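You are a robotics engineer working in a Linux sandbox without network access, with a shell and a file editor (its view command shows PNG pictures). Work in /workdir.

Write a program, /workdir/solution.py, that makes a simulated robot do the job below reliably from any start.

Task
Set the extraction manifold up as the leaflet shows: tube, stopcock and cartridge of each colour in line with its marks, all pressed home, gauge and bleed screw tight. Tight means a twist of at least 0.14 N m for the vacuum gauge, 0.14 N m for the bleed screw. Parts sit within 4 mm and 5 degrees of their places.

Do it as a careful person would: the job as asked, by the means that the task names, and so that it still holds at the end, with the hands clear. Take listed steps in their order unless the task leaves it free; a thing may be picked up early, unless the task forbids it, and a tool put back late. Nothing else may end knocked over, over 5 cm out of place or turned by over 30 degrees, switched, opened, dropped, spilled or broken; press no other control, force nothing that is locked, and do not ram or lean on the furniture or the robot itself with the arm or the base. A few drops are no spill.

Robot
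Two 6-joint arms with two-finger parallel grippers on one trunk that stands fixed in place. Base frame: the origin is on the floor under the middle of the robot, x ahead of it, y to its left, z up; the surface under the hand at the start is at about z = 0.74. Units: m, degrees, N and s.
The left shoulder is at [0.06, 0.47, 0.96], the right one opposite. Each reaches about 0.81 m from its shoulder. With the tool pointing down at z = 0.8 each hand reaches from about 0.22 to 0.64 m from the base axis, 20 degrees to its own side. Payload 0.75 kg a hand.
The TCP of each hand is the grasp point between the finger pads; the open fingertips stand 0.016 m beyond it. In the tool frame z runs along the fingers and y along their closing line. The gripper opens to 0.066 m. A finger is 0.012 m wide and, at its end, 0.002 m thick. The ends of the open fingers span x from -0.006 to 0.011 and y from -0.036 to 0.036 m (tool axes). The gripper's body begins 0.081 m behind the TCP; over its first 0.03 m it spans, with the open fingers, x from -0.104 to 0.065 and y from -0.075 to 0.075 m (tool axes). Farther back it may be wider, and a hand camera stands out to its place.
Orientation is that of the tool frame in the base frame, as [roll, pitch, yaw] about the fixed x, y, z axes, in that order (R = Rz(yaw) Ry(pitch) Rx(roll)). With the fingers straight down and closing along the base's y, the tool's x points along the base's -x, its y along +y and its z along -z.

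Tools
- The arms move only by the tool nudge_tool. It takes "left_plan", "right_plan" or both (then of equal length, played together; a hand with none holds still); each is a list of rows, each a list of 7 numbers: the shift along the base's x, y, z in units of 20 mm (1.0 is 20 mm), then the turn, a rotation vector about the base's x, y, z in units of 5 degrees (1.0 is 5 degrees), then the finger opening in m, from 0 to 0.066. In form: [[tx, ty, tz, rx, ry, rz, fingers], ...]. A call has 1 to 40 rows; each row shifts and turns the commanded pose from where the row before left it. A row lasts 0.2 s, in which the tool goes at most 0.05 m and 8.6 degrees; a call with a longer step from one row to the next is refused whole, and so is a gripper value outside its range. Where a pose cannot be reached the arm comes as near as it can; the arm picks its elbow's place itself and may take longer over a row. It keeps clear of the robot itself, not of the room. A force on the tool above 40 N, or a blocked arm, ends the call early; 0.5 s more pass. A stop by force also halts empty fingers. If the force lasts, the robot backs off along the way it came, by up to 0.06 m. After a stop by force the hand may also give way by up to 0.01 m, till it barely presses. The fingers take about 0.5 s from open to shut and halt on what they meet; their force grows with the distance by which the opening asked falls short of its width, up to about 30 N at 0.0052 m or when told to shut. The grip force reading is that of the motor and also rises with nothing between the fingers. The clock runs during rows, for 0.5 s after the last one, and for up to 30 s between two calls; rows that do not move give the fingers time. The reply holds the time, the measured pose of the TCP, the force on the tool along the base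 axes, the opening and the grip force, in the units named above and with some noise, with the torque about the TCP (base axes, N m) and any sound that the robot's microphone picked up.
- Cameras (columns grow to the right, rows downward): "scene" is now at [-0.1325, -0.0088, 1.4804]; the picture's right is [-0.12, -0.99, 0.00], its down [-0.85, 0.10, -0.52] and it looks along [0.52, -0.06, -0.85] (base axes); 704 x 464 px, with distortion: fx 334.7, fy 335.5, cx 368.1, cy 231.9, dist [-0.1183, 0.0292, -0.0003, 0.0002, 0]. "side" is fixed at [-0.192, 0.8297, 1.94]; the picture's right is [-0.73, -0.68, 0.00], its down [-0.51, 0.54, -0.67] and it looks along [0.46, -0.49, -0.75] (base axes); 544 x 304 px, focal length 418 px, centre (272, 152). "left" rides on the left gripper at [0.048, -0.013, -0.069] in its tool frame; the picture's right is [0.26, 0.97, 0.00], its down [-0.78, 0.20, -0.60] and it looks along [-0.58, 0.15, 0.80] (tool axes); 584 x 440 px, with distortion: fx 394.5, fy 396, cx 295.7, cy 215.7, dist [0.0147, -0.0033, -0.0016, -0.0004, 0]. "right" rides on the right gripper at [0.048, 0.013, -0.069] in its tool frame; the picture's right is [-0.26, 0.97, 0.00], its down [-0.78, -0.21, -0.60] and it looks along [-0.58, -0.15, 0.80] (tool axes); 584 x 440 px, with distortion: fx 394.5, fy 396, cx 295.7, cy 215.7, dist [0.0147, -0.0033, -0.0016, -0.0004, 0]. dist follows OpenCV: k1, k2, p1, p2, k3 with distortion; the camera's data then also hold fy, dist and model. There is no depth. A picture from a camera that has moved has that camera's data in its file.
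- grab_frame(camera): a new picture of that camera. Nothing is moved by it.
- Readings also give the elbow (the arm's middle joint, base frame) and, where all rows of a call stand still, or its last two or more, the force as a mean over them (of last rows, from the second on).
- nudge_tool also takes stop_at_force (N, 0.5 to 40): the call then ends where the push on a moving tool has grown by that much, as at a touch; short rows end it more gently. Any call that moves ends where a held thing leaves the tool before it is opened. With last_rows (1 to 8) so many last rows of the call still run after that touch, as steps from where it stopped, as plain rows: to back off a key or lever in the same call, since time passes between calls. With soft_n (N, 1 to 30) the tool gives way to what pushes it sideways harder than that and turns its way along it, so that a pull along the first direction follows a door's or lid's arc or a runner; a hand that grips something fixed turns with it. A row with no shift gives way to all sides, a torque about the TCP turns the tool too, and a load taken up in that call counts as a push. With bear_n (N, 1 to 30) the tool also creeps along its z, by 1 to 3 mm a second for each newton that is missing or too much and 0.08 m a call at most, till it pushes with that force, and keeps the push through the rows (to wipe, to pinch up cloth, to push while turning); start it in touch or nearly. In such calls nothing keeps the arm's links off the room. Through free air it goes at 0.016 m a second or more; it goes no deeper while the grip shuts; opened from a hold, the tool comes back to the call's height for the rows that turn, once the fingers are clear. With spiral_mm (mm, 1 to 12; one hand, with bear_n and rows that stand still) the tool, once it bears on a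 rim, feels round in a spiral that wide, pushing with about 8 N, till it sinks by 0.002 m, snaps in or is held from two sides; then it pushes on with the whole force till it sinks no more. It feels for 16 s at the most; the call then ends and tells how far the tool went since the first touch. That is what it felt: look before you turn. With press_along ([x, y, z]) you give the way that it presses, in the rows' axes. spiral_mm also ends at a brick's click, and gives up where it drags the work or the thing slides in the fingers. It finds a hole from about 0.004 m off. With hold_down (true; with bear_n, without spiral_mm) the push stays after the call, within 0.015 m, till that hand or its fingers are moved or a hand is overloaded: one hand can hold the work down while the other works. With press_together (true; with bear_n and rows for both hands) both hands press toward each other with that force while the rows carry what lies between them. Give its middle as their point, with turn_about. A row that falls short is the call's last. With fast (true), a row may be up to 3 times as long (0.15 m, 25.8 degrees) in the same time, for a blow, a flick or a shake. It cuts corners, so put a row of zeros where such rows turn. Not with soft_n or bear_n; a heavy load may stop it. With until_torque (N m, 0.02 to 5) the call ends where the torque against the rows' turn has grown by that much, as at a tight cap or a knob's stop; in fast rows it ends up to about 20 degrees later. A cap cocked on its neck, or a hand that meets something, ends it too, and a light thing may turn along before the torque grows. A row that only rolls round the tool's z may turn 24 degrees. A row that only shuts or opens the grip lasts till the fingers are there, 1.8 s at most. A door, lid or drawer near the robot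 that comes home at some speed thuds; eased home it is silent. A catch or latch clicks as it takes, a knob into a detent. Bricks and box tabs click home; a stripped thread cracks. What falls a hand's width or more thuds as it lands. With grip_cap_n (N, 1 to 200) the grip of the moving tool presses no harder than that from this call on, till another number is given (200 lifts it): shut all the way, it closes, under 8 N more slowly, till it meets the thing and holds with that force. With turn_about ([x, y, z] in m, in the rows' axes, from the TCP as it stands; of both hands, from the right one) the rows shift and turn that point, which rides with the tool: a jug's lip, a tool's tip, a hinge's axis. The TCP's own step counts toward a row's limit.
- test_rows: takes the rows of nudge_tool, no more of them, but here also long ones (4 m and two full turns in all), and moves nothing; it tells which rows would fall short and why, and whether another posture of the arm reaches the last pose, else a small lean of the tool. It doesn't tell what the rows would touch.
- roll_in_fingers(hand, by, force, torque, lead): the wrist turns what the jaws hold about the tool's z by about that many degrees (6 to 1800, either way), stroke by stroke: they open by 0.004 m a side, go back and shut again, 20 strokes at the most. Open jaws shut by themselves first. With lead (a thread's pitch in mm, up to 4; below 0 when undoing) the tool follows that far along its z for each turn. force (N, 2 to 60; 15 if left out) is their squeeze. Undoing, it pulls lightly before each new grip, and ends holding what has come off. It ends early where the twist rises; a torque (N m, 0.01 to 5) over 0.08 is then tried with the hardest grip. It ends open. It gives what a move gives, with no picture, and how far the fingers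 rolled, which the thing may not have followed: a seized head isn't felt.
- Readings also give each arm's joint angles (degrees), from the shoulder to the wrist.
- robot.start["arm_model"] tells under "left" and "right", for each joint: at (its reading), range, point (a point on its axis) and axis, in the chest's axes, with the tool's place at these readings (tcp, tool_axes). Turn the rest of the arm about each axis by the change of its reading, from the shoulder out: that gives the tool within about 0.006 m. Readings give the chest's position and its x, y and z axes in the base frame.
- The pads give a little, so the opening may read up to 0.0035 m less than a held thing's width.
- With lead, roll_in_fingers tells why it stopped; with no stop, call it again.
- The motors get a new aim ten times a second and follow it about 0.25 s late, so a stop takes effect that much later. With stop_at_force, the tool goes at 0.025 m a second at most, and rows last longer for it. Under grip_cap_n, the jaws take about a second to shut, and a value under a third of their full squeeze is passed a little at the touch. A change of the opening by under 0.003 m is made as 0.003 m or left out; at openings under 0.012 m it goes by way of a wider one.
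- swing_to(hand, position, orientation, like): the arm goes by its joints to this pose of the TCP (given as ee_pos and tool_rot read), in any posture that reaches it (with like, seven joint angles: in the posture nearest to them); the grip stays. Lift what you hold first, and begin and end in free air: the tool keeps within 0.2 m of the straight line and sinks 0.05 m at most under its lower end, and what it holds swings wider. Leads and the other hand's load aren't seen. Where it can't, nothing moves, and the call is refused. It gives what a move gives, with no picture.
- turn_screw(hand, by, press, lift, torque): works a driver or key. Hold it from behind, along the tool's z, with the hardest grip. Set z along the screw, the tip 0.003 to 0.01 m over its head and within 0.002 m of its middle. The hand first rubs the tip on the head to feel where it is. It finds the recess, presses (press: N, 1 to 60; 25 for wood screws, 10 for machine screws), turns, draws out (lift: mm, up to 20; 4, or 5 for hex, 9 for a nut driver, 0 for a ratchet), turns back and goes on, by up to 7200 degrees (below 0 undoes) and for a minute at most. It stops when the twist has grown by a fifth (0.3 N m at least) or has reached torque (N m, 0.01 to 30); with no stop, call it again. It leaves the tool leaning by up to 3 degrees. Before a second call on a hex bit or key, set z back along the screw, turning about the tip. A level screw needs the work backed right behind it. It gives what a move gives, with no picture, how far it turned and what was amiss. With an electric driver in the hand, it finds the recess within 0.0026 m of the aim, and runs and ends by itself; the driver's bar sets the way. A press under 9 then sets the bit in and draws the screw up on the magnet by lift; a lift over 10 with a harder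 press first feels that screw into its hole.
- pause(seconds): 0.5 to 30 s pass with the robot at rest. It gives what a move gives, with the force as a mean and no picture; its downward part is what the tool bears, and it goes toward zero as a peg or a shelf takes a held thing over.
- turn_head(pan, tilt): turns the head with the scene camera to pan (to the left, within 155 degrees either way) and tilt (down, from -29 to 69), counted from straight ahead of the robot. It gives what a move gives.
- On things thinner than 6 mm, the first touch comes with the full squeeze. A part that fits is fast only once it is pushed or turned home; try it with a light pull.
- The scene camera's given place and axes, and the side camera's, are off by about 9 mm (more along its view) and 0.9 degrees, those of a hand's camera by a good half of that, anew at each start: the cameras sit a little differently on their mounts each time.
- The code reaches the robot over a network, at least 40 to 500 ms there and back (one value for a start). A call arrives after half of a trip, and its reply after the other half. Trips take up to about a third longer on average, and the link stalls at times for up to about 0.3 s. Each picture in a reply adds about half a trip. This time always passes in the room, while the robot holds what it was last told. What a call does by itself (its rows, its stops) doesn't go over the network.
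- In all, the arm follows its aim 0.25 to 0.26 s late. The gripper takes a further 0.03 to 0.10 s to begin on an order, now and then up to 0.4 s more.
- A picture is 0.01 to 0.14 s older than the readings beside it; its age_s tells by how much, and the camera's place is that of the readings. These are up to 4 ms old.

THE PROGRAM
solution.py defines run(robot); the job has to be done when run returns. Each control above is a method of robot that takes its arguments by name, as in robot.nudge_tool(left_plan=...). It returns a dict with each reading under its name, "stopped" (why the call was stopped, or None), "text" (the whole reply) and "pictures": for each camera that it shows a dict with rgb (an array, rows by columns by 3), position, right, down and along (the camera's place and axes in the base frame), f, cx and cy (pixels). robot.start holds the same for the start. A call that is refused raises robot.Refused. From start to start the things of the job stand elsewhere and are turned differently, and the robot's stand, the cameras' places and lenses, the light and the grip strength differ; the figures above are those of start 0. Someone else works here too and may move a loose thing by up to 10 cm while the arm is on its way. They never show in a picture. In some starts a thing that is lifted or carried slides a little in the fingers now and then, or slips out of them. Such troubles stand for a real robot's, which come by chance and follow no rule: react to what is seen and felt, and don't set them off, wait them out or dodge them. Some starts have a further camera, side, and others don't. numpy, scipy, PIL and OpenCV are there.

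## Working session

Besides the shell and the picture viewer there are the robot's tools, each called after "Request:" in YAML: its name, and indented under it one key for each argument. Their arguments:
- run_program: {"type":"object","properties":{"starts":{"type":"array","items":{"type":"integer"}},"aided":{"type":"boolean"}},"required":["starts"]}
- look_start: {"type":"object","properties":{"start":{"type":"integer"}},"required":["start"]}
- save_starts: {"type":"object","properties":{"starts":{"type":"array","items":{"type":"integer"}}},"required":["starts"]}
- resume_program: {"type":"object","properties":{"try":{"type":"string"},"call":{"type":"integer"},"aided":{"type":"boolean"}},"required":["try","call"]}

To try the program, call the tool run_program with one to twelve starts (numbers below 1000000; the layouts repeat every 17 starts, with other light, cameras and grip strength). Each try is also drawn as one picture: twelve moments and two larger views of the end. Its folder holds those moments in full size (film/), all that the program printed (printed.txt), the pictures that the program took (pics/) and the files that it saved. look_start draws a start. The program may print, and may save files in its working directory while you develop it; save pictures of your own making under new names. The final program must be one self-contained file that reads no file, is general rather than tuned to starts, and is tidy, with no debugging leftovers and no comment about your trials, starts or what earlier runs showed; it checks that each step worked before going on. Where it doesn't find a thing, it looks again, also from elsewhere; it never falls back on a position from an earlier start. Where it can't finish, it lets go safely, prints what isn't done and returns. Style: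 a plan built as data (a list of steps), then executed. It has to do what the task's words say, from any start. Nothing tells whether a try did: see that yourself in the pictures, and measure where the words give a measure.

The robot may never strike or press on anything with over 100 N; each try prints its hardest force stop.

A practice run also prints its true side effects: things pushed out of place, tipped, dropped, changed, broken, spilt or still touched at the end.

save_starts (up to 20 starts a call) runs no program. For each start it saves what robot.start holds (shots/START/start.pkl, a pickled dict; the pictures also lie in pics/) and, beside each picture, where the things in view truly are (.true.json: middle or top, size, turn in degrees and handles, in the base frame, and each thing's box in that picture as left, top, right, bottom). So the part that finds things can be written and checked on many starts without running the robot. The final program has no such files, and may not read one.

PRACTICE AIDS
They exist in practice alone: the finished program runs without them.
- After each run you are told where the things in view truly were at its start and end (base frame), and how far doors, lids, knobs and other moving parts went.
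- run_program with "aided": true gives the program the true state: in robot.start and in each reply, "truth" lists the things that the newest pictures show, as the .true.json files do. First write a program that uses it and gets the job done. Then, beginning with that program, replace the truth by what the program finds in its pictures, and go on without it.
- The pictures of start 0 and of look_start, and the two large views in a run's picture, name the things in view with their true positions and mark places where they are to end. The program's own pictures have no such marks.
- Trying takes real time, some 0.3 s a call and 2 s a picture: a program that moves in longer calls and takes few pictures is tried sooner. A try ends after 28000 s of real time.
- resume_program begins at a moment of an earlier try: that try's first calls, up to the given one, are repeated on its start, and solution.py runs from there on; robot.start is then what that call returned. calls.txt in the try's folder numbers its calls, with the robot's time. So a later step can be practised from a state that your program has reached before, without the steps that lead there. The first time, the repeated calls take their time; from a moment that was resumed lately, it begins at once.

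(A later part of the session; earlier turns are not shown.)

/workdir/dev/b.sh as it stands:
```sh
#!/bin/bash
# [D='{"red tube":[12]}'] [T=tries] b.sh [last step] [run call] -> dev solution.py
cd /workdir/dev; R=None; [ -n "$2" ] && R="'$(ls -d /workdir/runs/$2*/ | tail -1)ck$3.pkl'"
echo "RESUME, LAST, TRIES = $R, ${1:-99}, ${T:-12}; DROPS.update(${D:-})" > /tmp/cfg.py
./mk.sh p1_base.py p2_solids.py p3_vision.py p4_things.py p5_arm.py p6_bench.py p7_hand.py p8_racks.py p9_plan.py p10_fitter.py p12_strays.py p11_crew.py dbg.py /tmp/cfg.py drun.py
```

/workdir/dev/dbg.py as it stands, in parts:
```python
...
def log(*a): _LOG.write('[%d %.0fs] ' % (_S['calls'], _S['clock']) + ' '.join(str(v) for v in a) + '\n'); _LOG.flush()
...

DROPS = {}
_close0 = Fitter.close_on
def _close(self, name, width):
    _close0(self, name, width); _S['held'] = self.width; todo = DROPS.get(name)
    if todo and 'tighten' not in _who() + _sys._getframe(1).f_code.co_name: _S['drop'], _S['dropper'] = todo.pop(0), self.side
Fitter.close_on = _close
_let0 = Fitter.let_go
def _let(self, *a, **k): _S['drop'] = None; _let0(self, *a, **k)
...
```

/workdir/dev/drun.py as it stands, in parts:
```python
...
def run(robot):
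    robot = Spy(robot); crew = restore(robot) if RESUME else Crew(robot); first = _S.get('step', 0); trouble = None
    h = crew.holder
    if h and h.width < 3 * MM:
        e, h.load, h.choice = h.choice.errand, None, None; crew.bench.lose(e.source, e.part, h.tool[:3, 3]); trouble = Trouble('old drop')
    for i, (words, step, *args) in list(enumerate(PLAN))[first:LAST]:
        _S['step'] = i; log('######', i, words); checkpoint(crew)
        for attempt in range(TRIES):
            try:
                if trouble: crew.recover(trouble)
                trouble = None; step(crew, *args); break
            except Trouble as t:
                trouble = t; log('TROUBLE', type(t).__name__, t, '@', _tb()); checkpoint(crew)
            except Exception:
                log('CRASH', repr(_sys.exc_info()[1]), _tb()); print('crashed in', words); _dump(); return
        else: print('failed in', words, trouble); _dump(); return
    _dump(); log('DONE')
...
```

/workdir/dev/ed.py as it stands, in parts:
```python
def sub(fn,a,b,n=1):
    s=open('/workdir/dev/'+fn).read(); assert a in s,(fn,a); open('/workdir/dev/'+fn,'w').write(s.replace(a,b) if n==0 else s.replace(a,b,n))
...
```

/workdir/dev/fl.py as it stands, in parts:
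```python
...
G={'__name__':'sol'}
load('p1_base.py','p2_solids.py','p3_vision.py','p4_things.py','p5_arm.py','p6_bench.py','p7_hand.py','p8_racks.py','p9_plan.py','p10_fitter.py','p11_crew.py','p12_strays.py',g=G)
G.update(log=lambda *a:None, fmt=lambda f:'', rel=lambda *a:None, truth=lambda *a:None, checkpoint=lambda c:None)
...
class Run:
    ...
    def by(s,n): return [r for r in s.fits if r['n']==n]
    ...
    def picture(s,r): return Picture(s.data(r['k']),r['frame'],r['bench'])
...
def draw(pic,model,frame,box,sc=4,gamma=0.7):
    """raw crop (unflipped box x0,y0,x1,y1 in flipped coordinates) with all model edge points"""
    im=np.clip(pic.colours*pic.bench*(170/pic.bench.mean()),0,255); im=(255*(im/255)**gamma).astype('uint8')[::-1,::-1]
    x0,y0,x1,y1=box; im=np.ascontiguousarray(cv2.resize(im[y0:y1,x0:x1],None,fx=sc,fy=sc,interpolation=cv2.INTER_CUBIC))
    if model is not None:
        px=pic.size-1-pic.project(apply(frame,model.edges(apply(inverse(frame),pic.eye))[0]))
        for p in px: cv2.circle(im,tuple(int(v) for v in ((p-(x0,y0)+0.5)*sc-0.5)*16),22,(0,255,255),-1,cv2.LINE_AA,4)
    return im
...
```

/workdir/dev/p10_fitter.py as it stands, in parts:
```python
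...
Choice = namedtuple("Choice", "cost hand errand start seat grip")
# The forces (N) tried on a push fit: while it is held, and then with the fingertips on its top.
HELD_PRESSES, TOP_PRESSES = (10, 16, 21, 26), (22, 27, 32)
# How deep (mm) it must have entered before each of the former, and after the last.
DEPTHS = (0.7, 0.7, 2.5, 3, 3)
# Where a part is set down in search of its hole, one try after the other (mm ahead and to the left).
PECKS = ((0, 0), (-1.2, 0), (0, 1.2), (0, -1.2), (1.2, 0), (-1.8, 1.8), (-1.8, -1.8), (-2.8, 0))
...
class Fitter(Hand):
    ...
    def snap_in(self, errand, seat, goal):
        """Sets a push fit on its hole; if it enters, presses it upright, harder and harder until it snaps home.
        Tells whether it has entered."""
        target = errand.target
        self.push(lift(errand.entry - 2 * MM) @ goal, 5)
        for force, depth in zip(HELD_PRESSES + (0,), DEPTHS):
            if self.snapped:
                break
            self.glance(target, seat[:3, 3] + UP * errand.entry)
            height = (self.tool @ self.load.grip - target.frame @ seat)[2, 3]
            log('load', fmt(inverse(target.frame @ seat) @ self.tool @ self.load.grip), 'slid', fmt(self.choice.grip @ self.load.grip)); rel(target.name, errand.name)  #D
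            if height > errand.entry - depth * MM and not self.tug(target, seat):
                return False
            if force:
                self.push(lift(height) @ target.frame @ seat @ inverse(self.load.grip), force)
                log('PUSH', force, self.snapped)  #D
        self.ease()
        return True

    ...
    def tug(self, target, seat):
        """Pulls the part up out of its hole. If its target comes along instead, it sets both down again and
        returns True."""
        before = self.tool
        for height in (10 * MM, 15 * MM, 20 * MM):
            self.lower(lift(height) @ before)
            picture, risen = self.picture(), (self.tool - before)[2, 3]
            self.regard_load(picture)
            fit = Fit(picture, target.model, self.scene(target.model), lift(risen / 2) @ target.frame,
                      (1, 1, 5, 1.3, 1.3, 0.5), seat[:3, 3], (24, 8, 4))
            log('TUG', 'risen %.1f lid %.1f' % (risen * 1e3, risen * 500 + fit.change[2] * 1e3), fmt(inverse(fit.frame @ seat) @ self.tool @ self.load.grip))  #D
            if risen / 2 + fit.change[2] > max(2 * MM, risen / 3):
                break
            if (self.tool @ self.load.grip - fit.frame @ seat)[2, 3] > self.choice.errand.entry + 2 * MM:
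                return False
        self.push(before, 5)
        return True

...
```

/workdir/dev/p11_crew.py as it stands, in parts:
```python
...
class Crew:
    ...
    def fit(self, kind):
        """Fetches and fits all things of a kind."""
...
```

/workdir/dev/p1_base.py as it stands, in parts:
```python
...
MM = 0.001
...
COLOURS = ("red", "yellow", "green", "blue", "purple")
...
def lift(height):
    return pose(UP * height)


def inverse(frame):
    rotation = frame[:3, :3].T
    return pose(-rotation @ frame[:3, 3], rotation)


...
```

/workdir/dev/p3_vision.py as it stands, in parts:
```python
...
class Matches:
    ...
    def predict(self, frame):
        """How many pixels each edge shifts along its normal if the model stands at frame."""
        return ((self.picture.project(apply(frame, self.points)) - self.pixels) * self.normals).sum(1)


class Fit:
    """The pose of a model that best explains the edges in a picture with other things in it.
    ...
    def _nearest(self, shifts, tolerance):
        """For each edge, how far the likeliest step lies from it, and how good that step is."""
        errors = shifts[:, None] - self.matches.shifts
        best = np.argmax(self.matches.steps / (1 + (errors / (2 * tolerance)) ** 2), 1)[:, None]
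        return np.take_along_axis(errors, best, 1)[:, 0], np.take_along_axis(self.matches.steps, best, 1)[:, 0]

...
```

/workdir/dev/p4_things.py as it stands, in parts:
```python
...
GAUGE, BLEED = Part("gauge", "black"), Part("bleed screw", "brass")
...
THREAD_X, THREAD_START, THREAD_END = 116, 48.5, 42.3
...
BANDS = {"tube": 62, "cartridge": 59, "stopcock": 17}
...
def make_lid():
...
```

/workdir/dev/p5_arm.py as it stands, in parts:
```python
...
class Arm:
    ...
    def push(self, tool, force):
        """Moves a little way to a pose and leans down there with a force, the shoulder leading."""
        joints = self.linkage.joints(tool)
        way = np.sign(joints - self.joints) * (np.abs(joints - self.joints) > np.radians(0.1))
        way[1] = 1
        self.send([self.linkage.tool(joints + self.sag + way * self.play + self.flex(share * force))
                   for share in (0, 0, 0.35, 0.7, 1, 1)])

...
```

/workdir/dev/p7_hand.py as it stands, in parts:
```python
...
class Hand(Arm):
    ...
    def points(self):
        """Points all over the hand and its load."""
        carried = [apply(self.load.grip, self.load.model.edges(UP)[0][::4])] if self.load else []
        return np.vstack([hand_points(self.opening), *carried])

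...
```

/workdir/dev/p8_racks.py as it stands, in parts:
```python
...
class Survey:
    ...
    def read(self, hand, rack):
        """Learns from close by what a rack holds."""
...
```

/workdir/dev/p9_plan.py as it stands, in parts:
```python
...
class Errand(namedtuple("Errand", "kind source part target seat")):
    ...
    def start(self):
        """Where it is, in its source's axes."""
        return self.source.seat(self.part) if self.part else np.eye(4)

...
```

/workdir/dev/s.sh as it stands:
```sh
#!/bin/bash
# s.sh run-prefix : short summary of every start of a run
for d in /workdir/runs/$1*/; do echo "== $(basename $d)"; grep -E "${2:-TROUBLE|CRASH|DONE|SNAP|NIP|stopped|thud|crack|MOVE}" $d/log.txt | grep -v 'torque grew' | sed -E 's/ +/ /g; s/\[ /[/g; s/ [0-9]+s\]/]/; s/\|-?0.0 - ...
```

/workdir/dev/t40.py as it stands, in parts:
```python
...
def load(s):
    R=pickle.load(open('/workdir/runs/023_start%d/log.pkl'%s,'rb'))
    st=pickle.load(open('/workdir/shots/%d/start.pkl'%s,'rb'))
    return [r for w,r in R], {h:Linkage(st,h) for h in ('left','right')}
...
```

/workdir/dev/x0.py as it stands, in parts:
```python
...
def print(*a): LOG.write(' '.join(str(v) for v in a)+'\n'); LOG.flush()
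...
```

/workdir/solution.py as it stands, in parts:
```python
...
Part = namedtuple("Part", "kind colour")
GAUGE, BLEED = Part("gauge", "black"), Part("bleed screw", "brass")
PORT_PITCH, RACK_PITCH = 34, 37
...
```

```bash
cd /workdir/dev && cat ed.py fl.py && cat > /tmp/e.py <<'E'
from ed import *
sub('p10_fitter.py','''# The forces (N) tried on a push fit: while it is held, and then with the fingertips on its top.
HELD_PRESSES, TOP_PRESSES = (10, 16, 21, 26), (22, 27, 32)
# How deep (mm) it must have entered before each of the former, and after the last.
DEPTHS = (0.7, 0.7, 2.5, 3, 3)
''','''# The stages of a push fit: how deep it must be by then and how far it must have sunk since the first touch
# (mm), and the force (N) that is tried next. After these, the fingertips press on its top.
STAGES, TOP_PRESSES = ((0.7, -9, 10), (0.7, -9, 16), (2.5, 0.6, 21), (3, 1, 26), (3, 1.5, 0)), (22, 27, 32)
''')
sub('p10_fitter.py','''        target = errand.target
        self.push(lift(errand.entry - 2 * MM) @ goal, 5)
        for force, depth in zip(HELD_PRESSES + (0,), DEPTHS):
''','''        target, depths = errand.target, []
        self.push(lift(errand.entry - 2 * MM) @ goal, 5)
        for deep, sunk, force in STAGES:
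''')
sub('p10_fitter.py','''            if height > errand.entry - depth * MM and not self.tug(target, seat):
                return False
''','''            depths.append((errand.entry - height) / MM)
            entered = depths[-1] > min(4.5, max(deep, depths[0] + sunk))
            if not entered and not self.tug(target, seat):
                return False
''')
sub('p10_fitter.py','''        """Pulls the part up out of its hole. If its target comes along instead, it sets both down again and
        returns True."""
        before = self.tool
''','''        """Pulls the part up out of its hole. If its target is seen to come along instead, it sets both down
        again and returns True."""
        before, stood = self.tool, self.tool @ self.load.grip
''')
sub('p10_fitter.py','''            if risen / 2 + fit.change[2] > max(2 * MM, risen / 3):
                break
            if (self.tool @ self.load.grip - fit.frame @ seat)[2, 3] > self.choice.errand.entry + 2 * MM:
                return False
        self.push(before, 5)
''','''            if fit.support > 0.4 and risen / 2 + fit.change[2] > max(2 * MM, risen / 3):
                break
            if fit.support <= 0.4 or (self.tool @ self.load.grip - fit.frame @ seat)[2, 3] > self.choice.errand.entry + 2 * MM:
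                return False
        self.push(stood @ inverse(self.load.grip), 5)
''')
E
PYTHONPATH=. python /tmp/e.py; grep -n "TUG risen" ../runs/036*/log.txt | head -30; grep -n "fit p.*tug" ../runs/036*/log.txt | awk '{print $6}' | sort | uniq -c
```

```text
def sub(fn,a,b,n=1):
    s=open('/workdir/dev/'+fn).read(); assert a in s,(fn,a); open('/workdir/dev/'+fn,'w').write(s.replace(a,b) if n==0 else s.replace(a,b,n))
def cut(fn,a,b,new):
    s=open('/workdir/dev/'+fn).read(); i=s.index(a); j=s.index(b,i) if b else len(s); open('/workdir/dev/'+fn,'w').write(s[:i]+new+s[j:])
# loader for fits.pkl: L=Run('030_start0'); L.fits ; L.picture(rec)
from dv import *
import re
G={'__name__':'sol'}
load('p1_base.py','p2_solids.py','p3_vision.py','p4_things.py','p5_arm.py','p6_bench.py','p7_hand.py','p8_racks.py','p9_plan.py','p10_fitter.py','p11_crew.py','p12_strays.py',g=G)
G.update(log=lambda *a:None, fmt=lambda f:'', rel=lambda *a:None, truth=lambda *a:None, checkpoint=lambda c:None)
globals().update({k:v for k,v in G.items() if not k.startswith('__')})
class U(pickle.Unpickler):
    def persistent_load(self,p): return None if p=='robot' else G[p]
class Run:
    def __init__(s,n):
        s.d=rundir(n); s.fits=U(open(s.d+'/fits.pkl','rb')).load()
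        s.files=sorted([f for f in glob.glob(s.d+'/pics/*.png') if '/000_' not in f],key=lambda f:int(re.search(r'(\d+)_[^/]*$',f).group(1)))
    def by(s,n): return [r for r in s.fits if r['n']==n]
    def data(s,k):
        f=s.files[k]; d=json.load(open(f[:-4]+'.json')); d['rgb']=np.array(Image.open(f).convert('RGB')); return d
    def raw(s,n): return s.data(s.by(n)[0]['k'])['rgb'][::-1,::-1]
    def picture(s,r): return Picture(s.data(r['k']),r['frame'],r['bench'])
    def ck(s,c): return U(open(s.d+'/ck%d.pkl'%c,'rb')).load()[0]
def draw(pic,model,frame,box,sc=4,gamma=0.7):
    """raw crop (unflipped box x0,y0,x1,y1 in flipped coordinates) with all model edge points"""
    im=np.clip(pic.colours*pic.bench*(170/pic.bench.mean()),0,255); im=(255*(im/255)**gamma).astype('uint8')[::-1,::-1]
    x0,y0,x1,y1=box; im=np.ascontiguousarray(cv2.resize(im[y0:y1,x0:x1],None,fx=sc,fy=sc,interpolation=cv2.INTER_CUBIC))
    if model is not None:
        px=pic.size-1-pic.project(apply(frame,model.edges(apply(inverse(frame),pic.eye))[0]))
        for p in px: cv2.circle(im,tuple(int(v) for v in ((p-(x0,y0)+0.5)*sc-0.5)*16),22,(0,255,255),-1,cv2.LINE_AA,4)
    return im
def around(pic,model,frame,m=14):
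    px=pic.size-1-pic.project(apply(frame,model.corners)); lo=np.maximum(px.min(0)-m,0).astype(int); hi=np.minimum(px.max(0)+m,pic.size).astype(int)
    return (*lo,*hi)
Cylinder.through=0
../runs/036_start34/log.txt:604:[276 481s] TUG risen 3.8 lid 4.6 (-0.0 0.6 -1.3|-0.4 -0.2 -25.4)
../runs/036_start34/log.txt:763:[359 697s] TUG risen 3.5 lid 3.3 (-1.8 0.2 2.3|-0.2 0.1 -24.3)
../runs/036_start34/log.txt:969:[469 1029s] TUG risen 10.3 lid -0.3 (-1.4 0.8 20.7|-2.1 -0.8 -1.5)
../runs/036_start34/log.txt:993:[478 1037s] TUG risen 8.9 lid 0.6 (-0.8 -0.3 17.1|-4.2 -1.0 -1.0)
../runs/036_start34/log.txt:1009:[484 1043s] TUG risen 8.1 lid 0.5 (-0.5 0.1 17.9|0.9 -0.1 0.3)
../runs/036_start34/log.txt:1025:[490 1048s] TUG risen 8.1 lid 0.4 (1.4 -0.1 17.3|-0.6 -0.7 0.6)
../runs/036_start34/log.txt:1041:[496 1053s] TUG risen 7.8 lid 0.5 (-2.4 2.4 17.4|0.8 -0.1 0.1)
../runs/036_start34/log.txt:1057:[502 1058s] TUG risen 8.5 lid 1.1 (-2.5 -2.3 17.8|0.5 0.2 0.7)
../runs/036_start34/log.txt:1134:[536 1103s] TUG risen 10.3 lid 1.0 (-0.1 0.5 16.7|0.1 -0.6 -0.6)
../runs/036_start34/log.txt:1151:[542 1108s] TUG risen 9.4 lid 1.0 (0.6 -0.9 16.4|0.9 0.1 -0.1)
../runs/036_start34/log.txt:1170:[549 1115s] TUG risen 9.8 lid 1.1 (-4.3 -0.3 18.2|0.4 0.3 -0.5)
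../runs/036_start34/log.txt:1194:[558 1124s] TUG risen 9.7 lid 1.1 (0.5 0.2 16.8|0.4 -0.3 -0.2)
../runs/036_start34/log.txt:1211:[564 1129s] TUG risen 8.8 lid 1.1 (-2.3 1.5 17.4|0.4 -0.0 -0.9)
../runs/036_start34/log.txt:1229:[570 1134s] TUG risen 8.9 lid 1.2 (-1.5 -1.8 17.4|0.2 -0.2 -0.3)
../runs/036_start34/log.txt:1637:[753 1391s] TUG risen 4.2 lid -0.2 (-0.8 -1.6 11.9|-0.2 -0.5 0.1)
../runs/036_start35/log.txt:749:[348 789s] TUG risen 3.9 lid 3.2 (-0.8 1.0 -0.9|0.2 -0.3 -24.9)
../runs/036_start35/log.txt:915:[436 1056s] TUG risen 4.6 lid 4.7 (0.5 -0.6 -0.0|0.5 -0.4 -24.6)
../runs/036_start37/log.txt:600:[272 476s] TUG risen 2.6 lid 2.3 (-0.5 0.8 -0.8|-0.4 0.1 -25.2)
../runs/036_start37/log.txt:746:[347 673s] TUG risen 2.1 lid 1.3 (-1.2 0.6 2.5|0.6 0.4 -25.1)
../runs/036_start37/log.txt:751:[349 675s] TUG risen 4.6 lid 3.6 (-1.4 0.8 2.8|1.1 1.5 -24.8)
../runs/036_start39/log.txt:642:[291 589s] TUG risen 3.4 lid 3.7 (-0.2 0.7 -1.7|-0.3 0.3 -26.3)
../runs/036_start39/log.txt:797:[371 816s] TUG risen 2.3 lid 1.8 (-0.5 -0.3 1.6|0.4 -0.1 -25.0)
../runs/036_start39/log.txt:802:[373 818s] TUG risen 5.5 lid 4.7 (-1.0 0.2 1.9|0.9 1.0 -25.1)
../runs/036_start41/log.txt:625:[288 609s] TUG risen 4.4 lid 4.7 (-1.0 0.8 -0.7|-0.2 -0.2 -25.2)
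../runs/036_start41/log.txt:774:[365 842s] TUG risen 4.0 lid 3.8 (-2.3 1.1 1.9|1.2 4.2 -25.1)
../runs/036_start41/log.txt:988:[480 1190s] TUG risen 8.1 lid 0.1 (-1.0 0.5 17.4|-0.9 -0.5 -1.0)
../runs/036_start42/log.txt:849:[385 750s] TUG risen 4.2 lid 5.0 (0.5 0.4 -2.1|-0.6 -0.0 -24.9)
../runs/036_start42/log.txt:1005:[466 971s] TUG risen 4.4 lid 4.3 (-0.1 -0.4 0.9|0.4 -0.4 -24.8)
../runs/036_start45/log.txt:611:[281 605s] TUG risen 16.0 lid 0.2 (5.5 1.4 18.5|0.1 0.1 -24.9)
../runs/036_start45/log.txt:632:[290 623s] TUG risen 11.4 lid 11.3 (-0.4 0.9 -1.2|-0.0 0.1 -25.4)
      1 s0.38
      1 s0.43
      2 s0.44
      1 s0.45
      1 s0.46
      2 s0.48
      2 s0.50
      1 s0.55
      3 s0.56
      2 s0.57
      2 s0.58
      5 s0.59
      3 s0.61
      4 s0.63
      1 s0.64
      2 s0.66
      2 s0.67
      4 s0.69
      2 s0.71
      2 s0.73
      2 s0.76
      2 s0.77
      4 s0.78
      5 s0.79
      4 s0.80
      3 s0.81
      4 s0.82
      8 s0.83
      5 s0.84
      4 s0.85
      2 s0.86
      2 s0.87
      6 s0.88
      2 s0.89
      1 s0.92
      1 s0.94
```

```bash
cd /workdir/dev && cat > t76.py <<'E'
from fl import *
R=Run(sys.argv[1]); ims=[]
for n in map(int,sys.argv[2:]):
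    for r in R.by(n):
        if len(r['model'].solids)>15:
            p=R.picture(r); f=Fit(p,r['model'],r['others'],r['guess'],*r['a'],**r['kw']); m=f.matches
            e,q=f._nearest(m.predict(f.frame),1.0); hole=m.trust>1.5
            print(n,r['who'],'s%.2f'%f.support,(f.change[:3]*1e3).round(1),'n',m.count,'holes',hole.sum())
            for pt,ee,qq in zip(m.points[hole],e[hole],q[hole]): print('  ',(pt*1e3).round(1),'%.1f %.2f'%(ee,qq),end=';')
            print()
            ims.append(draw(p,r['model'],f.frame,(0,60,584,330),sc=2))
cv2.imwrite('/tmp/a.png',np.vstack(ims)[...,::-1])
E
python t76.py 036_start34 151 152
```

```text
151 glance<look<line_up<approach s0.88 [-1.2  0.5 -1.1] n 181 holes 0

152 glance<look<line_up<approach s0.75 [-0.7  0.2 -0.5] n 229 holes 0
```

View /tmp/a.png

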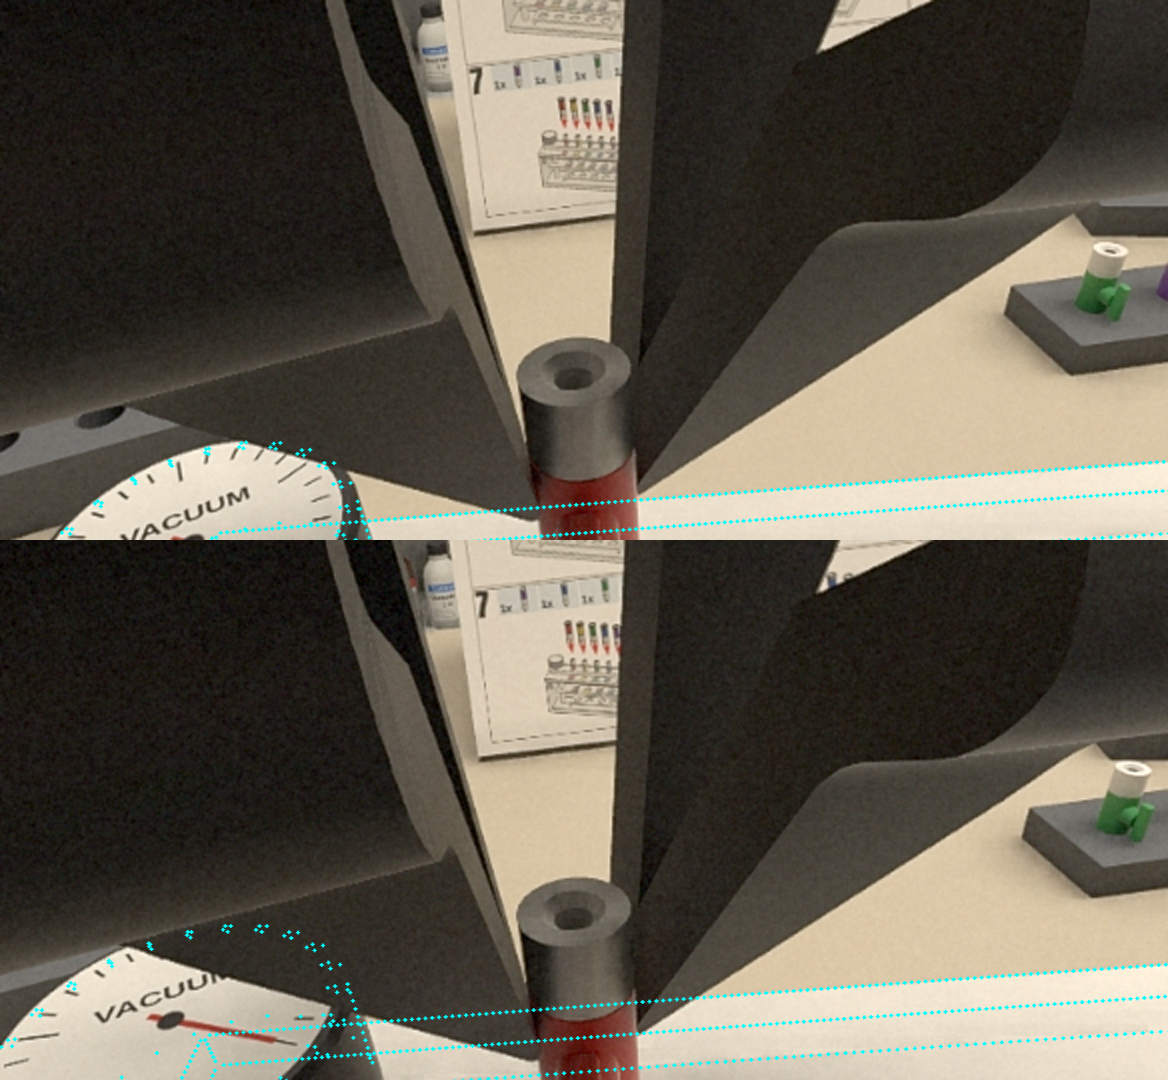

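```bash
cd /workdir/dev && cat > t76.py <<'E'
from fl import *
R=Run(sys.argv[1]); ims=[]
lid=make_lid(); lid.holds={GAUGE:(-116,THREAD_END),BLEED:(116,THREAD_END)}
for n in map(int,sys.argv[2:]):
    for r in R.by(n):
        if len(r['model'].solids)>15:
            p=R.picture(r); f=Fit(p,lid.model,r['others'],r['guess'],*r['a'],**r['kw']); m=f.matches
            e,q=f._nearest(m.predict(f.frame),1.0); hole=m.trust>1.5
            print(n,r['who'],'s%.2f'%f.support,(f.change[:3]*1e3).round(1),'n',m.count,'holes',hole.sum(), 'vs old',((inverse(r['result'])@f.frame)@np.r_[-0.068,0,0.05,1])[:3]*1e3-[-68,0,50])
            for pt,ee,qq in zip(m.points[hole],e[hole],q[hole]): print('  ',(pt*1e3).round(0)[:2],'%.1f %.2f'%(ee,qq),end=';')
            print()
            ims.append(draw(p,lid.model,f.frame,(0,260,584,440),sc=2))
cv2.imwrite('/tmp/a.png',np.vstack(ims)[...,::-1])
E
python t76.py 036_start34 150 151 152
```

```text
150 find<look<approach<insert s0.93 [0.6 0.3 0.6] n 290 holes 18 vs old [-0.018  0.021 -0.027]
   [-32.  -2.] 0.6 0.34;   [-33.  -0.] 0.0 0.38;   [-36.  -0.] -0.0 0.32;   [-37.  -2.] 0.0 0.31;   [-36.  -4.] 0.3 0.26;   [-33.  -4.] 0.5 0.26;   [ 1. -2.] 0.6 0.38;   [ 0. -0.] -0.1 0.40;   [-2. -0.] -0.3 0.21;   [-3. -2.] 0.2 0.14;   [-2. -4.] 0.6 0.20;   [ 0. -4.] 0.8 0.27;   [35. -2.] 0.6 0.48;   [34.  0.] -0.1 0.42;   [31.  0.] -0.5 0.20;   [30. -2.] 0.2 0.18;   [31. -4.] 0.9 0.30;   [34. -4.] 1.2 0.37;
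151 glance<look<line_up<approach s0.90 [ 0.2  0.6 -1.1] n 142 holes 31 vs old [ 1.369  0.08  -0.059]
   [-66.  -2.] -2.1 0.66;   [-66.  -1.] 1.9 0.31;   [-67.   0.] 1.1 0.15;   [-69.   0.] 2.4 0.54;   [-70.  -1.] -3.9 0.00;   [-70.  -2.] -1.8 0.50;   [-70.  -3.] -1.3 0.25;   [-69.  -3.] -0.4 0.23;   [-68.  -4.] 0.6 0.22;   [-67.  -3.] 1.3 0.36;   [-66.  -3.] 2.1 0.38;   [-33.  -2.] 0.3 0.45;   [-33.  -1.] 0.0 0.40;   [-34.   0.] -0.2 0.45;   [-35.   1.] -0.3 0.47;   [-36.   0.] -0.5 0.43;   [-37.  -2.] -0.0 0.36;   [-37.  -3.] -0.1 0.36;   [-36.  -3.] 0.1 0.34;   [-35.  -4.] 0.3 0.35;   [-34.  -3.] 0.6 0.44;   [ 1. -1.] -1.2 0.48;   [ 0. -0.] -1.0 0.41;   [-0.  0.] -0.9 0.43;   [-1.  1.] -0.5 0.42;   [-2.  0.] 0.5 0.46;   [-4. -1.] 1.3 0.32;   [-3. -3.] 1.1 0.29;   [-2. -3.] 1.0 0.23;   [-1. -4.] 0.5 0.36;   [-0. -3.] -0.1 0.38;
152 glance<look<line_up<approach s0.76 [ 1.6  0.2 -0.4] n 197 holes 28 vs old [2.243 0.005 0.036]
   [-66.  -2.] -1.4 0.55;   [-66.  -1.] -3.9 0.55;   [-67.   0.] 1.3 0.17;   [-68.   0.] -0.4 0.19;   [-69.  -4.] 0.6 0.08;   [-68.  -4.] 0.9 0.23;   [-67.  -4.] 0.9 0.31;   [-66.  -3.] -0.1 0.52;   [-33.  -2.] 0.1 0.40;   [-33.  -1.] -0.3 0.51;   [-34.   0.] -0.5 0.46;   [-35.   0.] -0.8 0.40;   [-36.   0.] -0.6 0.52;   [-37.  -2.] -0.0 0.31;   [-37.  -3.] 0.1 0.31;   [-36.  -4.] 0.5 0.29;   [-35.  -4.] 0.2 0.50;   [-34.  -4.] 0.2 0.46;   [ 1. -2.] -2.2 0.52;   [ 0. -0.] -1.9 0.45;   [-0.  0.] -1.3 0.54;   [-2.  1.] -0.3 0.37;   [-3.  0.] 1.4 0.63;   [-4. -2.] 2.2 0.25;   [-3. -3.] 2.1 0.30;   [-3. -3.] 1.8 0.34;   [-2. -4.] 1.0 0.29;   [-1. -3.] -0.3 0.34;
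```

View /tmp/a.png

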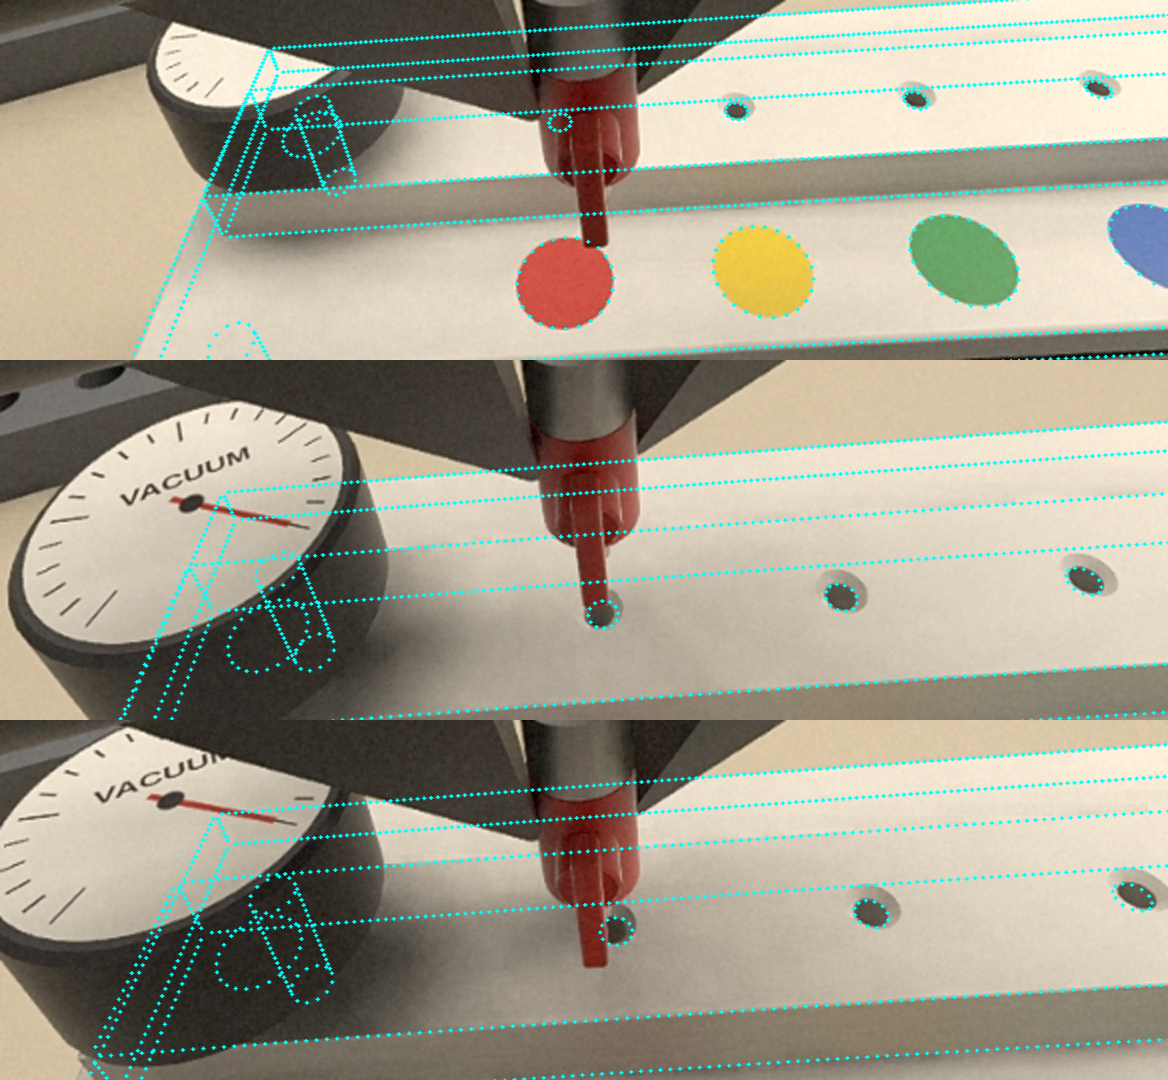

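```bash
cd /workdir/dev
python - <<'E'
s=open('dbg.py').read()
s=s.replace("DROPS = {}\n","""DROPS = {}
def random_drops(robot, n, kinds):
    g = np.random.default_rng(int(abs(robot.start['left_ee_pos'][0] * 1e4 + robot.start['right_ee_pos'][1] * 3e5)))
    for kind in g.choice(kinds, n, replace=n > len(kinds)):
        DROPS.setdefault(g.choice(COLOURS) + ' ' + kind if kind in BANDS else str(kind), []).append(int(g.integers(4, 27)))
    log('DROPS', DROPS)
""")
open('dbg.py','w').write(s)
s=open('drun.py').read()
s=s.replace("    h = crew.holder\n","    if RANDOM: random_drops(robot, *RANDOM)\n    h = crew.holder\n")
open('drun.py','w').write(s)
s=open('b.sh').read()
s=s.replace('DROPS.update(${D:-})"','DROPS.update(${D:-}); RANDOM = ${X:-None}"').replace("[T=tries]","[X='3,[\"tube\",\"lid\"]'] [T=tries]")
open('b.sh','w').write(s)
E
./b.sh 99 044_start69 596; ls ../runs | tail -3
```

```text
041_start41
042_start41
044_start69
```

Request:
resume_program:
  try: "044_start69"
  call: 596
  aided: true

```text
start 69: the program ran to its end; ended at 1498 s after 138 calls; force stops 0; side effects: none; picture: runs/045_start69/film.png
truly, at the start (base frame, m): manifold tank middle [0.61, -0.089, 0.787], turned 119.0 degrees; tube carrier middle [0.443, 0.08, 0.782], turned -90.0 degrees; manifold lid middle [0.438, -0.398, 0.765], turned -84.0 degrees; red collection tube middle [0.55, 0.176, 0.781], turned -119.0 degrees; yellow collection tube middle [0.603, 0.273, 0.781], turned -119.0 degrees; green collection tube middle [0.532, 0.143, 0.781], turned -119.0 degrees; blue collection tube middle [0.585, 0.241, 0.781], turned -119.0 degrees; purple collection tube middle [0.567, 0.208, 0.781], turned -119.0 degrees; red stopcock middle [0.56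, -0.404, 0.766], turned -77.0 degrees; red cartridge middle [0.68, 0.251, 0.781], turned -82.0 degrees; yellow stopcock middle [0.568, -0.44, 0.766], turned -77.0 degrees; yellow cartridge middle [0.696, 0.141, 0.781], turned -82.0 degrees; green stopcock middle [0.543, -0.332, 0.766], turned -77.0 degrees; green cartridge middle [0.685, 0.214, 0.781], turned -82.0 degrees; blue stopcock middle [0.577, -0.476, 0.766], turned -77.0 degrees; blue cartridge middle [0.675, 0.287, 0.781], turned -82.0 degrees
truly, at the end (base frame, m): manifold tank middle [0.414, -0.05, 0.787], turned 92.0 degrees; tube carrier middle [0.416, -0.052, 0.788], turned -88.0 degrees; manifold lid middle [0.414, -0.057, 0.832], turned -88.0 degrees; red collection tube middle [0.414, 0.016, 0.787], turned -178.0 degrees; yellow collection tube middle [0.416, -0.018, 0.787], turned 165.0 degrees; green collection tube middle [0.415, -0.052, 0.787], turned -103.0 degrees; blue collection tube middle [0.417, -0.086, 0.787], turned -104.0 degrees; purple collection tube middle [0.418, -0.12, 0.787], turned -178.0 degrees; red stopcock middle [0.407, 0.016, 0.867], turned -88.0 degrees; red cartridge middle [0.412, 0.017, 0.914], turned -119.0 degrees; yellow stopcock middle [0.408, -0.018, 0.867], turned -87.0 degrees; yellow cartridge middle [0.412, -0.017, 0.914], turned -118.0 degrees; green stopcock middle [0.409, -0.052, 0.867], turned -88.0 degrees; green cartridge middle [0.414, -0.052, 0.914], turned -150.0 degrees; blue stopcock middle [0.41, -0.085, 0.867], turned -88.0 degrees; blue cartridge middle [0.414, -0.085, 0.914], turned -118.0 degrees
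```

```bash
cd /workdir/dev; ls ../runs | tail -3; ./s.sh 045_start69 'TROUBLE|CRASH|DONE|stopped|thud|crack|TUG|TOP '; python t56.py 045
```

```text
042_start41
044_start69
045_start69
== 045_start69
[734] DONE
045_start69
  purple cartridge l t49 (0.2,0.6)4.9 P10 (1.3,0.4)2.3 P16 (-0.2,0.6)1.1 P21! | end 
  blue cartridge   l t35 (0.6,0.4)5.1/6 P10 (-0.6,0.2)4.2/5 P16! | end tilt 0
  green cartridge  l t35 (-0.3,-0.0)5.1/6 P10 (0.3,0.3)3.7/4 P16! | end tilt 2
  yellow cartridge l t42 (0.1,0.3)4.2/6 P10 (0.8,0.3)2.6/4 P16 (0.5,0.3)2.1/4 P21! | end tilt 0
  red cartridge    l t28 (0.5,0.4)3.8/5 P10 (0.4,0.4)3.2/5 P16! | end tilt 0
```

View /workdir/runs/045_start69/film.png

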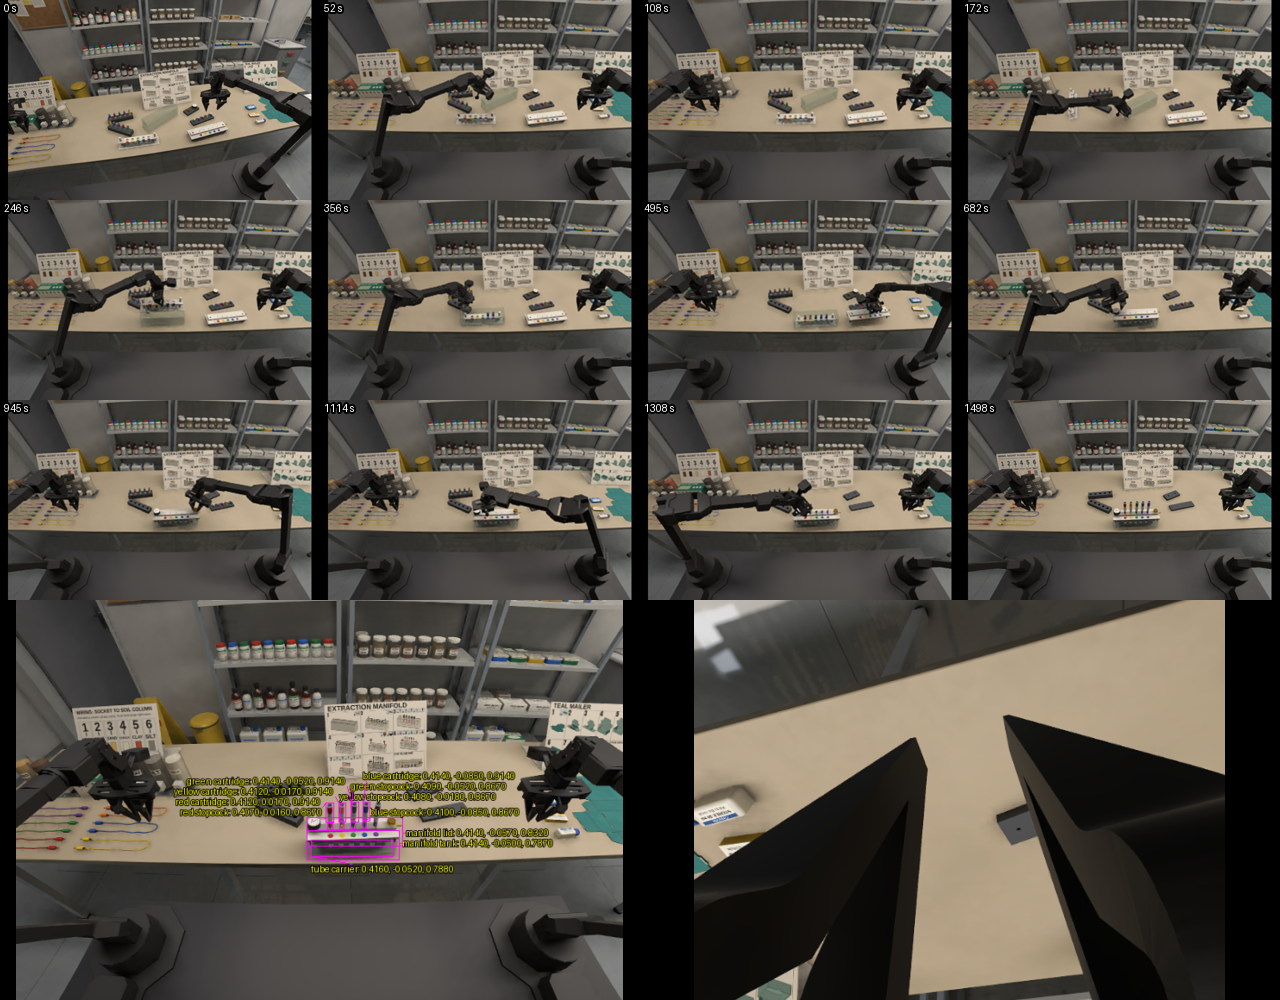

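```bash
cd /workdir/dev && D='{"red tube":[14],"yellow tube":[18],"green tube":[22],"blue tube":[9],"purple tube":[26]}' ./b.sh 5 036_start41 89
```

```text
(no output)
```

Request:
resume_program:
  try: "036_start41"
  call: 89
  aided: true

```text
start 41: the program ran to its end; ended at 1039 s after 365 calls; force stops 0; side effects: none; picture: runs/046_start41/film.png
truly, at the start (base frame, m): manifold tank middle [0.515, -0.019, 0.787], turned -50.0 degrees; tube carrier middle [0.38, 0.275, 0.782], turned 88.0 degrees; manifold lid middle [0.403, -0.314, 0.765], turned -91.0 degrees; red collection tube middle [0.505, 0.198, 0.781], turned -88.0 degrees; yellow collection tube middle [0.5, 0.309, 0.781], turned -88.0 degrees; green collection tube middle [0.506, 0.161, 0.781], turned -88.0 degrees; blue collection tube middle [0.502, 0.272, 0.781], turned -88.0 degrees; purple collection tube middle [0.503, 0.235, 0.781], turned -88.0 degrees; red stopcock middle [0.499, -0.349, 0.766], turned -103.0 degrees; red cartridge middle [0.61, 0.294, 0.781], turned -65.0 degrees; yellow stopcock middle [0.491, -0.385, 0.766], turned -103.0 degrees; yellow cartridge middle [0.656, 0.193, 0.781], turned -65.0 degrees; green stopcock middle [0.515, -0.277, 0.766], turned -103.0 degrees; green cartridge middle [0.625, 0.26, 0.781], turned -65.0 degrees; blue stopcock middle [0.483, -0.422, 0.766], turned -103.0 degrees; blue cartridge middle [0.594, 0.328, 0.781], turned -65.0 degrees
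truly, at the end (base frame, m): manifold tank middle [0.374, -0.013, 0.787], turned -84.0 degrees; tube carrier middle [0.375, -0.014, 0.788], turned -83.0 degrees; manifold lid middle [0.403, -0.314, 0.765], turned -91.0 degrees; red collection tube middle [0.367, 0.053, 0.787], turned -78.0 degrees; yellow collection tube middle [0.371, 0.02, 0.787], turned -180.0 degrees; green collection tube middle [0.374, -0.014, 0.787], turned -48.0 degrees; blue collection tube middle [0.379, -0.048, 0.787], turned 173.0 degrees; purple collection tube middle [0.382, -0.081, 0.788], turned 111.0 degrees; red stopcock middle [0.499, -0.349, 0.766], turned -103.0 degrees; red cartridge middle [0.61, 0.294, 0.781], turned -65.0 degrees; yellow stopcock middle [0.491, -0.385, 0.766], turned -103.0 degrees; yellow cartridge middle [0.656, 0.193, 0.781], turned -65.0 degrees; green stopcock middle [0.515, -0.277, 0.766], turned -103.0 degrees; green cartridge middle [0.625, 0.26, 0.781], turned -65.0 degrees; blue stopcock middle [0.483, -0.422, 0.766], turned -103.0 degrees; blue cartridge middle [0.594, 0.328, 0.781], turned -65.0 degrees
```

```bash
cd /workdir/dev; W=210 ./s.sh 046_start41 'TROUBLE|CRASH|DONE|stopped|thud|crack|FOUND|RESCUE|SPOT|=====|FORCED'
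```

```text
== 046_start41
[89] ===== purple tube left cost 0.22 tilt 24 head -0 turns 75 0
[102] FORCED DROP
[102] TROUBLE Trouble the purple tube has slipped out of the fingers @ send:1738<glide:918<_glide:2712<go:959<travel:1334<approach:1782<insert:1878<deliver:2499<fit:2489
[107] FOUND purple tube (393.5 28.5 802.5|-31.8 -55.4 95.1) lean 56 centre [0.361 0.015 0.826]
[107] RESCUE left cost 0.42 to tube rack (0.0 0.0 4.0 -15.0) grip (0.2 -1.2 73.1|-125.9 109.7 19.9) tool (338.1 5.7 844.4|-160.5 -31.8 -55.3) leans 38 18
[136] FOUND purple tube (496.5 237.8 744.7|-0.3 0.8 -87.7) lean 1 centre [0.497 0.238 0.787]
[136] ===== purple tube left cost 0.28 tilt 24 head -0 turns 75 0
[165] ===== blue tube left cost 0.14 tilt 16 head -0 turns 90 0
[177] FORCED DROP
[177] TROUBLE Trouble the blue tube has slipped out of the fingers @ send:1738<glide:918<_glide:2712<go:959<travel:1334<approach:1782<insert:1878<deliver:2499<fit:2489
[182] FOUND blue tube (494.7 275.4 745.2|-0.2 1.2 -87.7) lean 1 centre [0.495 0.275 0.788]
[182] ===== blue tube left cost 0.14 tilt 24 head -0 turns 90 0
[211] ===== green tube left cost 0.06 tilt 8 head -0 turns 45 0
[222] FORCED DROP
[222] TROUBLE Trouble the green tube has slipped out of the fingers @ send:1738<glide:918<_glide:2712<go:959<travel:1334<approach:1782<insert:1878<deliver:2499<fit:2489
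[227] FOUND green tube (365.3 27.8 796.9|12.4 -87.7 153.1) lean 60 centre [0.369 -0.009 0.818]
[227] RESCUE left cost 1.48 to None (378.5 480.0 747.9|-76.5 64.3 -76.5) grip (0.9 -5.2 66.5|-88.3 74.2 67.8) tool (371.2 -26.8 834.7|112.3 125.2 -14.8) leans 15 75
[236] SPOT (378.5 480.0 747.9|-76.5 64.3 -76.5)
[246] FOUND green tube (382.2 474.8 747.5|95.5 47.0 95.9) lean 90 centre [0.425 0.475 0.748]
[246] RESCUE left cost 0.59 to tube rack (74.0 0.0 4.0 -150.0) grip (3.4 4.4 71.5|135.2 66.8 -55.5) tool (453.7 474.6 753.9|-0.2 -135.0 -0.1) leans 45 45
[279] FOUND green tube (498.1 163.5 743.6|-0.3 0.7 -87.9) lean 1 centre [0.499 0.163 0.786]
[279] ===== green tube left cost 0.09 tilt 16 head -0 turns 30 0
[303] ===== yellow tube left cost 0.03 tilt 8 head -0 turns 75 0
[314] FORCED DROP
[314] TROUBLE Trouble the yellow tube has slipped out of the fingers @ send:1738<glide:918<_glide:2712<go:959<travel:1334<approach:1782<insert:1878<deliver:2499<fit:2489
[319] FOUND yellow tube (441.9 214.9 740.3|-1.0 -0.2 -139.8) lean 1 centre [0.442 0.215 0.783]
[319] RESCUE left cost 0.06 to tube rack (-74.0 0.0 4.0 -45.0) grip (-0.7 1.8 69.0|-149.4 100.1 0.5) tool (444.4 214.5 807.1|-42.6 -174.7 1.0) leans 1 0
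[348] FOUND yellow tube (492.6 311.5 743.6|-0.3 1.2 -88.2) lean 1 centre [0.493 0.311 0.786]
[348] ===== yellow tube left cost 0.03 tilt 0 head -0 turns 75 0
[373] ===== red tube left cost 0.01 tilt 0 head -0 turns 60 0
[385] FORCED DROP
[385] TROUBLE Trouble the red tube has slipped out of the fingers @ send:1738<glide:918<_glide:2712<go:959<travel:1334<approach:1782<insert:1878<deliver:2499<fit:2489
[400] FOUND red tube (389.8 183.6 747.8|-46.8 102.4 111.6) lean 89 centre [0.383 0.226 0.749]
[400] RESCUE left cost 0.53 to tube rack (74.0 0.0 4.0 135.0) grip (-3.5 4.2 71.6|59.0 125.6 -23.6) tool (378.0 254.1 755.1|110.2 -93.2 45.6) leans 45 44
[430] FOUND red tube (498.3 163.4 745.4|-0.5 0.9 -87.6) lean 1 centre [0.499 0.163 0.788]
[430] ===== red tube left cost 0.03 tilt 8 head -0 turns 45 0
[454] DONE
```

```bash
cd /workdir/dev && mkdir -p bak12 && cp p*.py dbg.py drun.py bak12/ && X='2,["stopcock","cartridge","stopcock","cartridge","gauge","bleed screw","carrier","lid"]' ./b.sh 99 && grep -n "^RESUME" ../solution.py && python - <<'E'
import pickle,numpy as np,glob
from fl import *
src=open('dbg.py').read(); i=src.index('def random_drops'); j=src.index('_close0')
DROPS={}; log=print; exec(src[i:j])
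class R: start={'left_ee_pos':[0.36,0.6,0.9],'right_ee_pos':[0.35,-0.21,1.0]}
random_drops(R,2,["stopcock","cartridge","stopcock","cartridge","gauge","bleed screw","carrier","lid"])
E
```

```text
2759:RESUME, LAST, TRIES = None, 99, 12; DROPS.update(); RANDOM = 2,["stopcock","cartridge","stopcock","cartridge","gauge","bleed screw","carrier","lid"]
DROPS {'bleed screw': [13], 'carrier': [22]}
```

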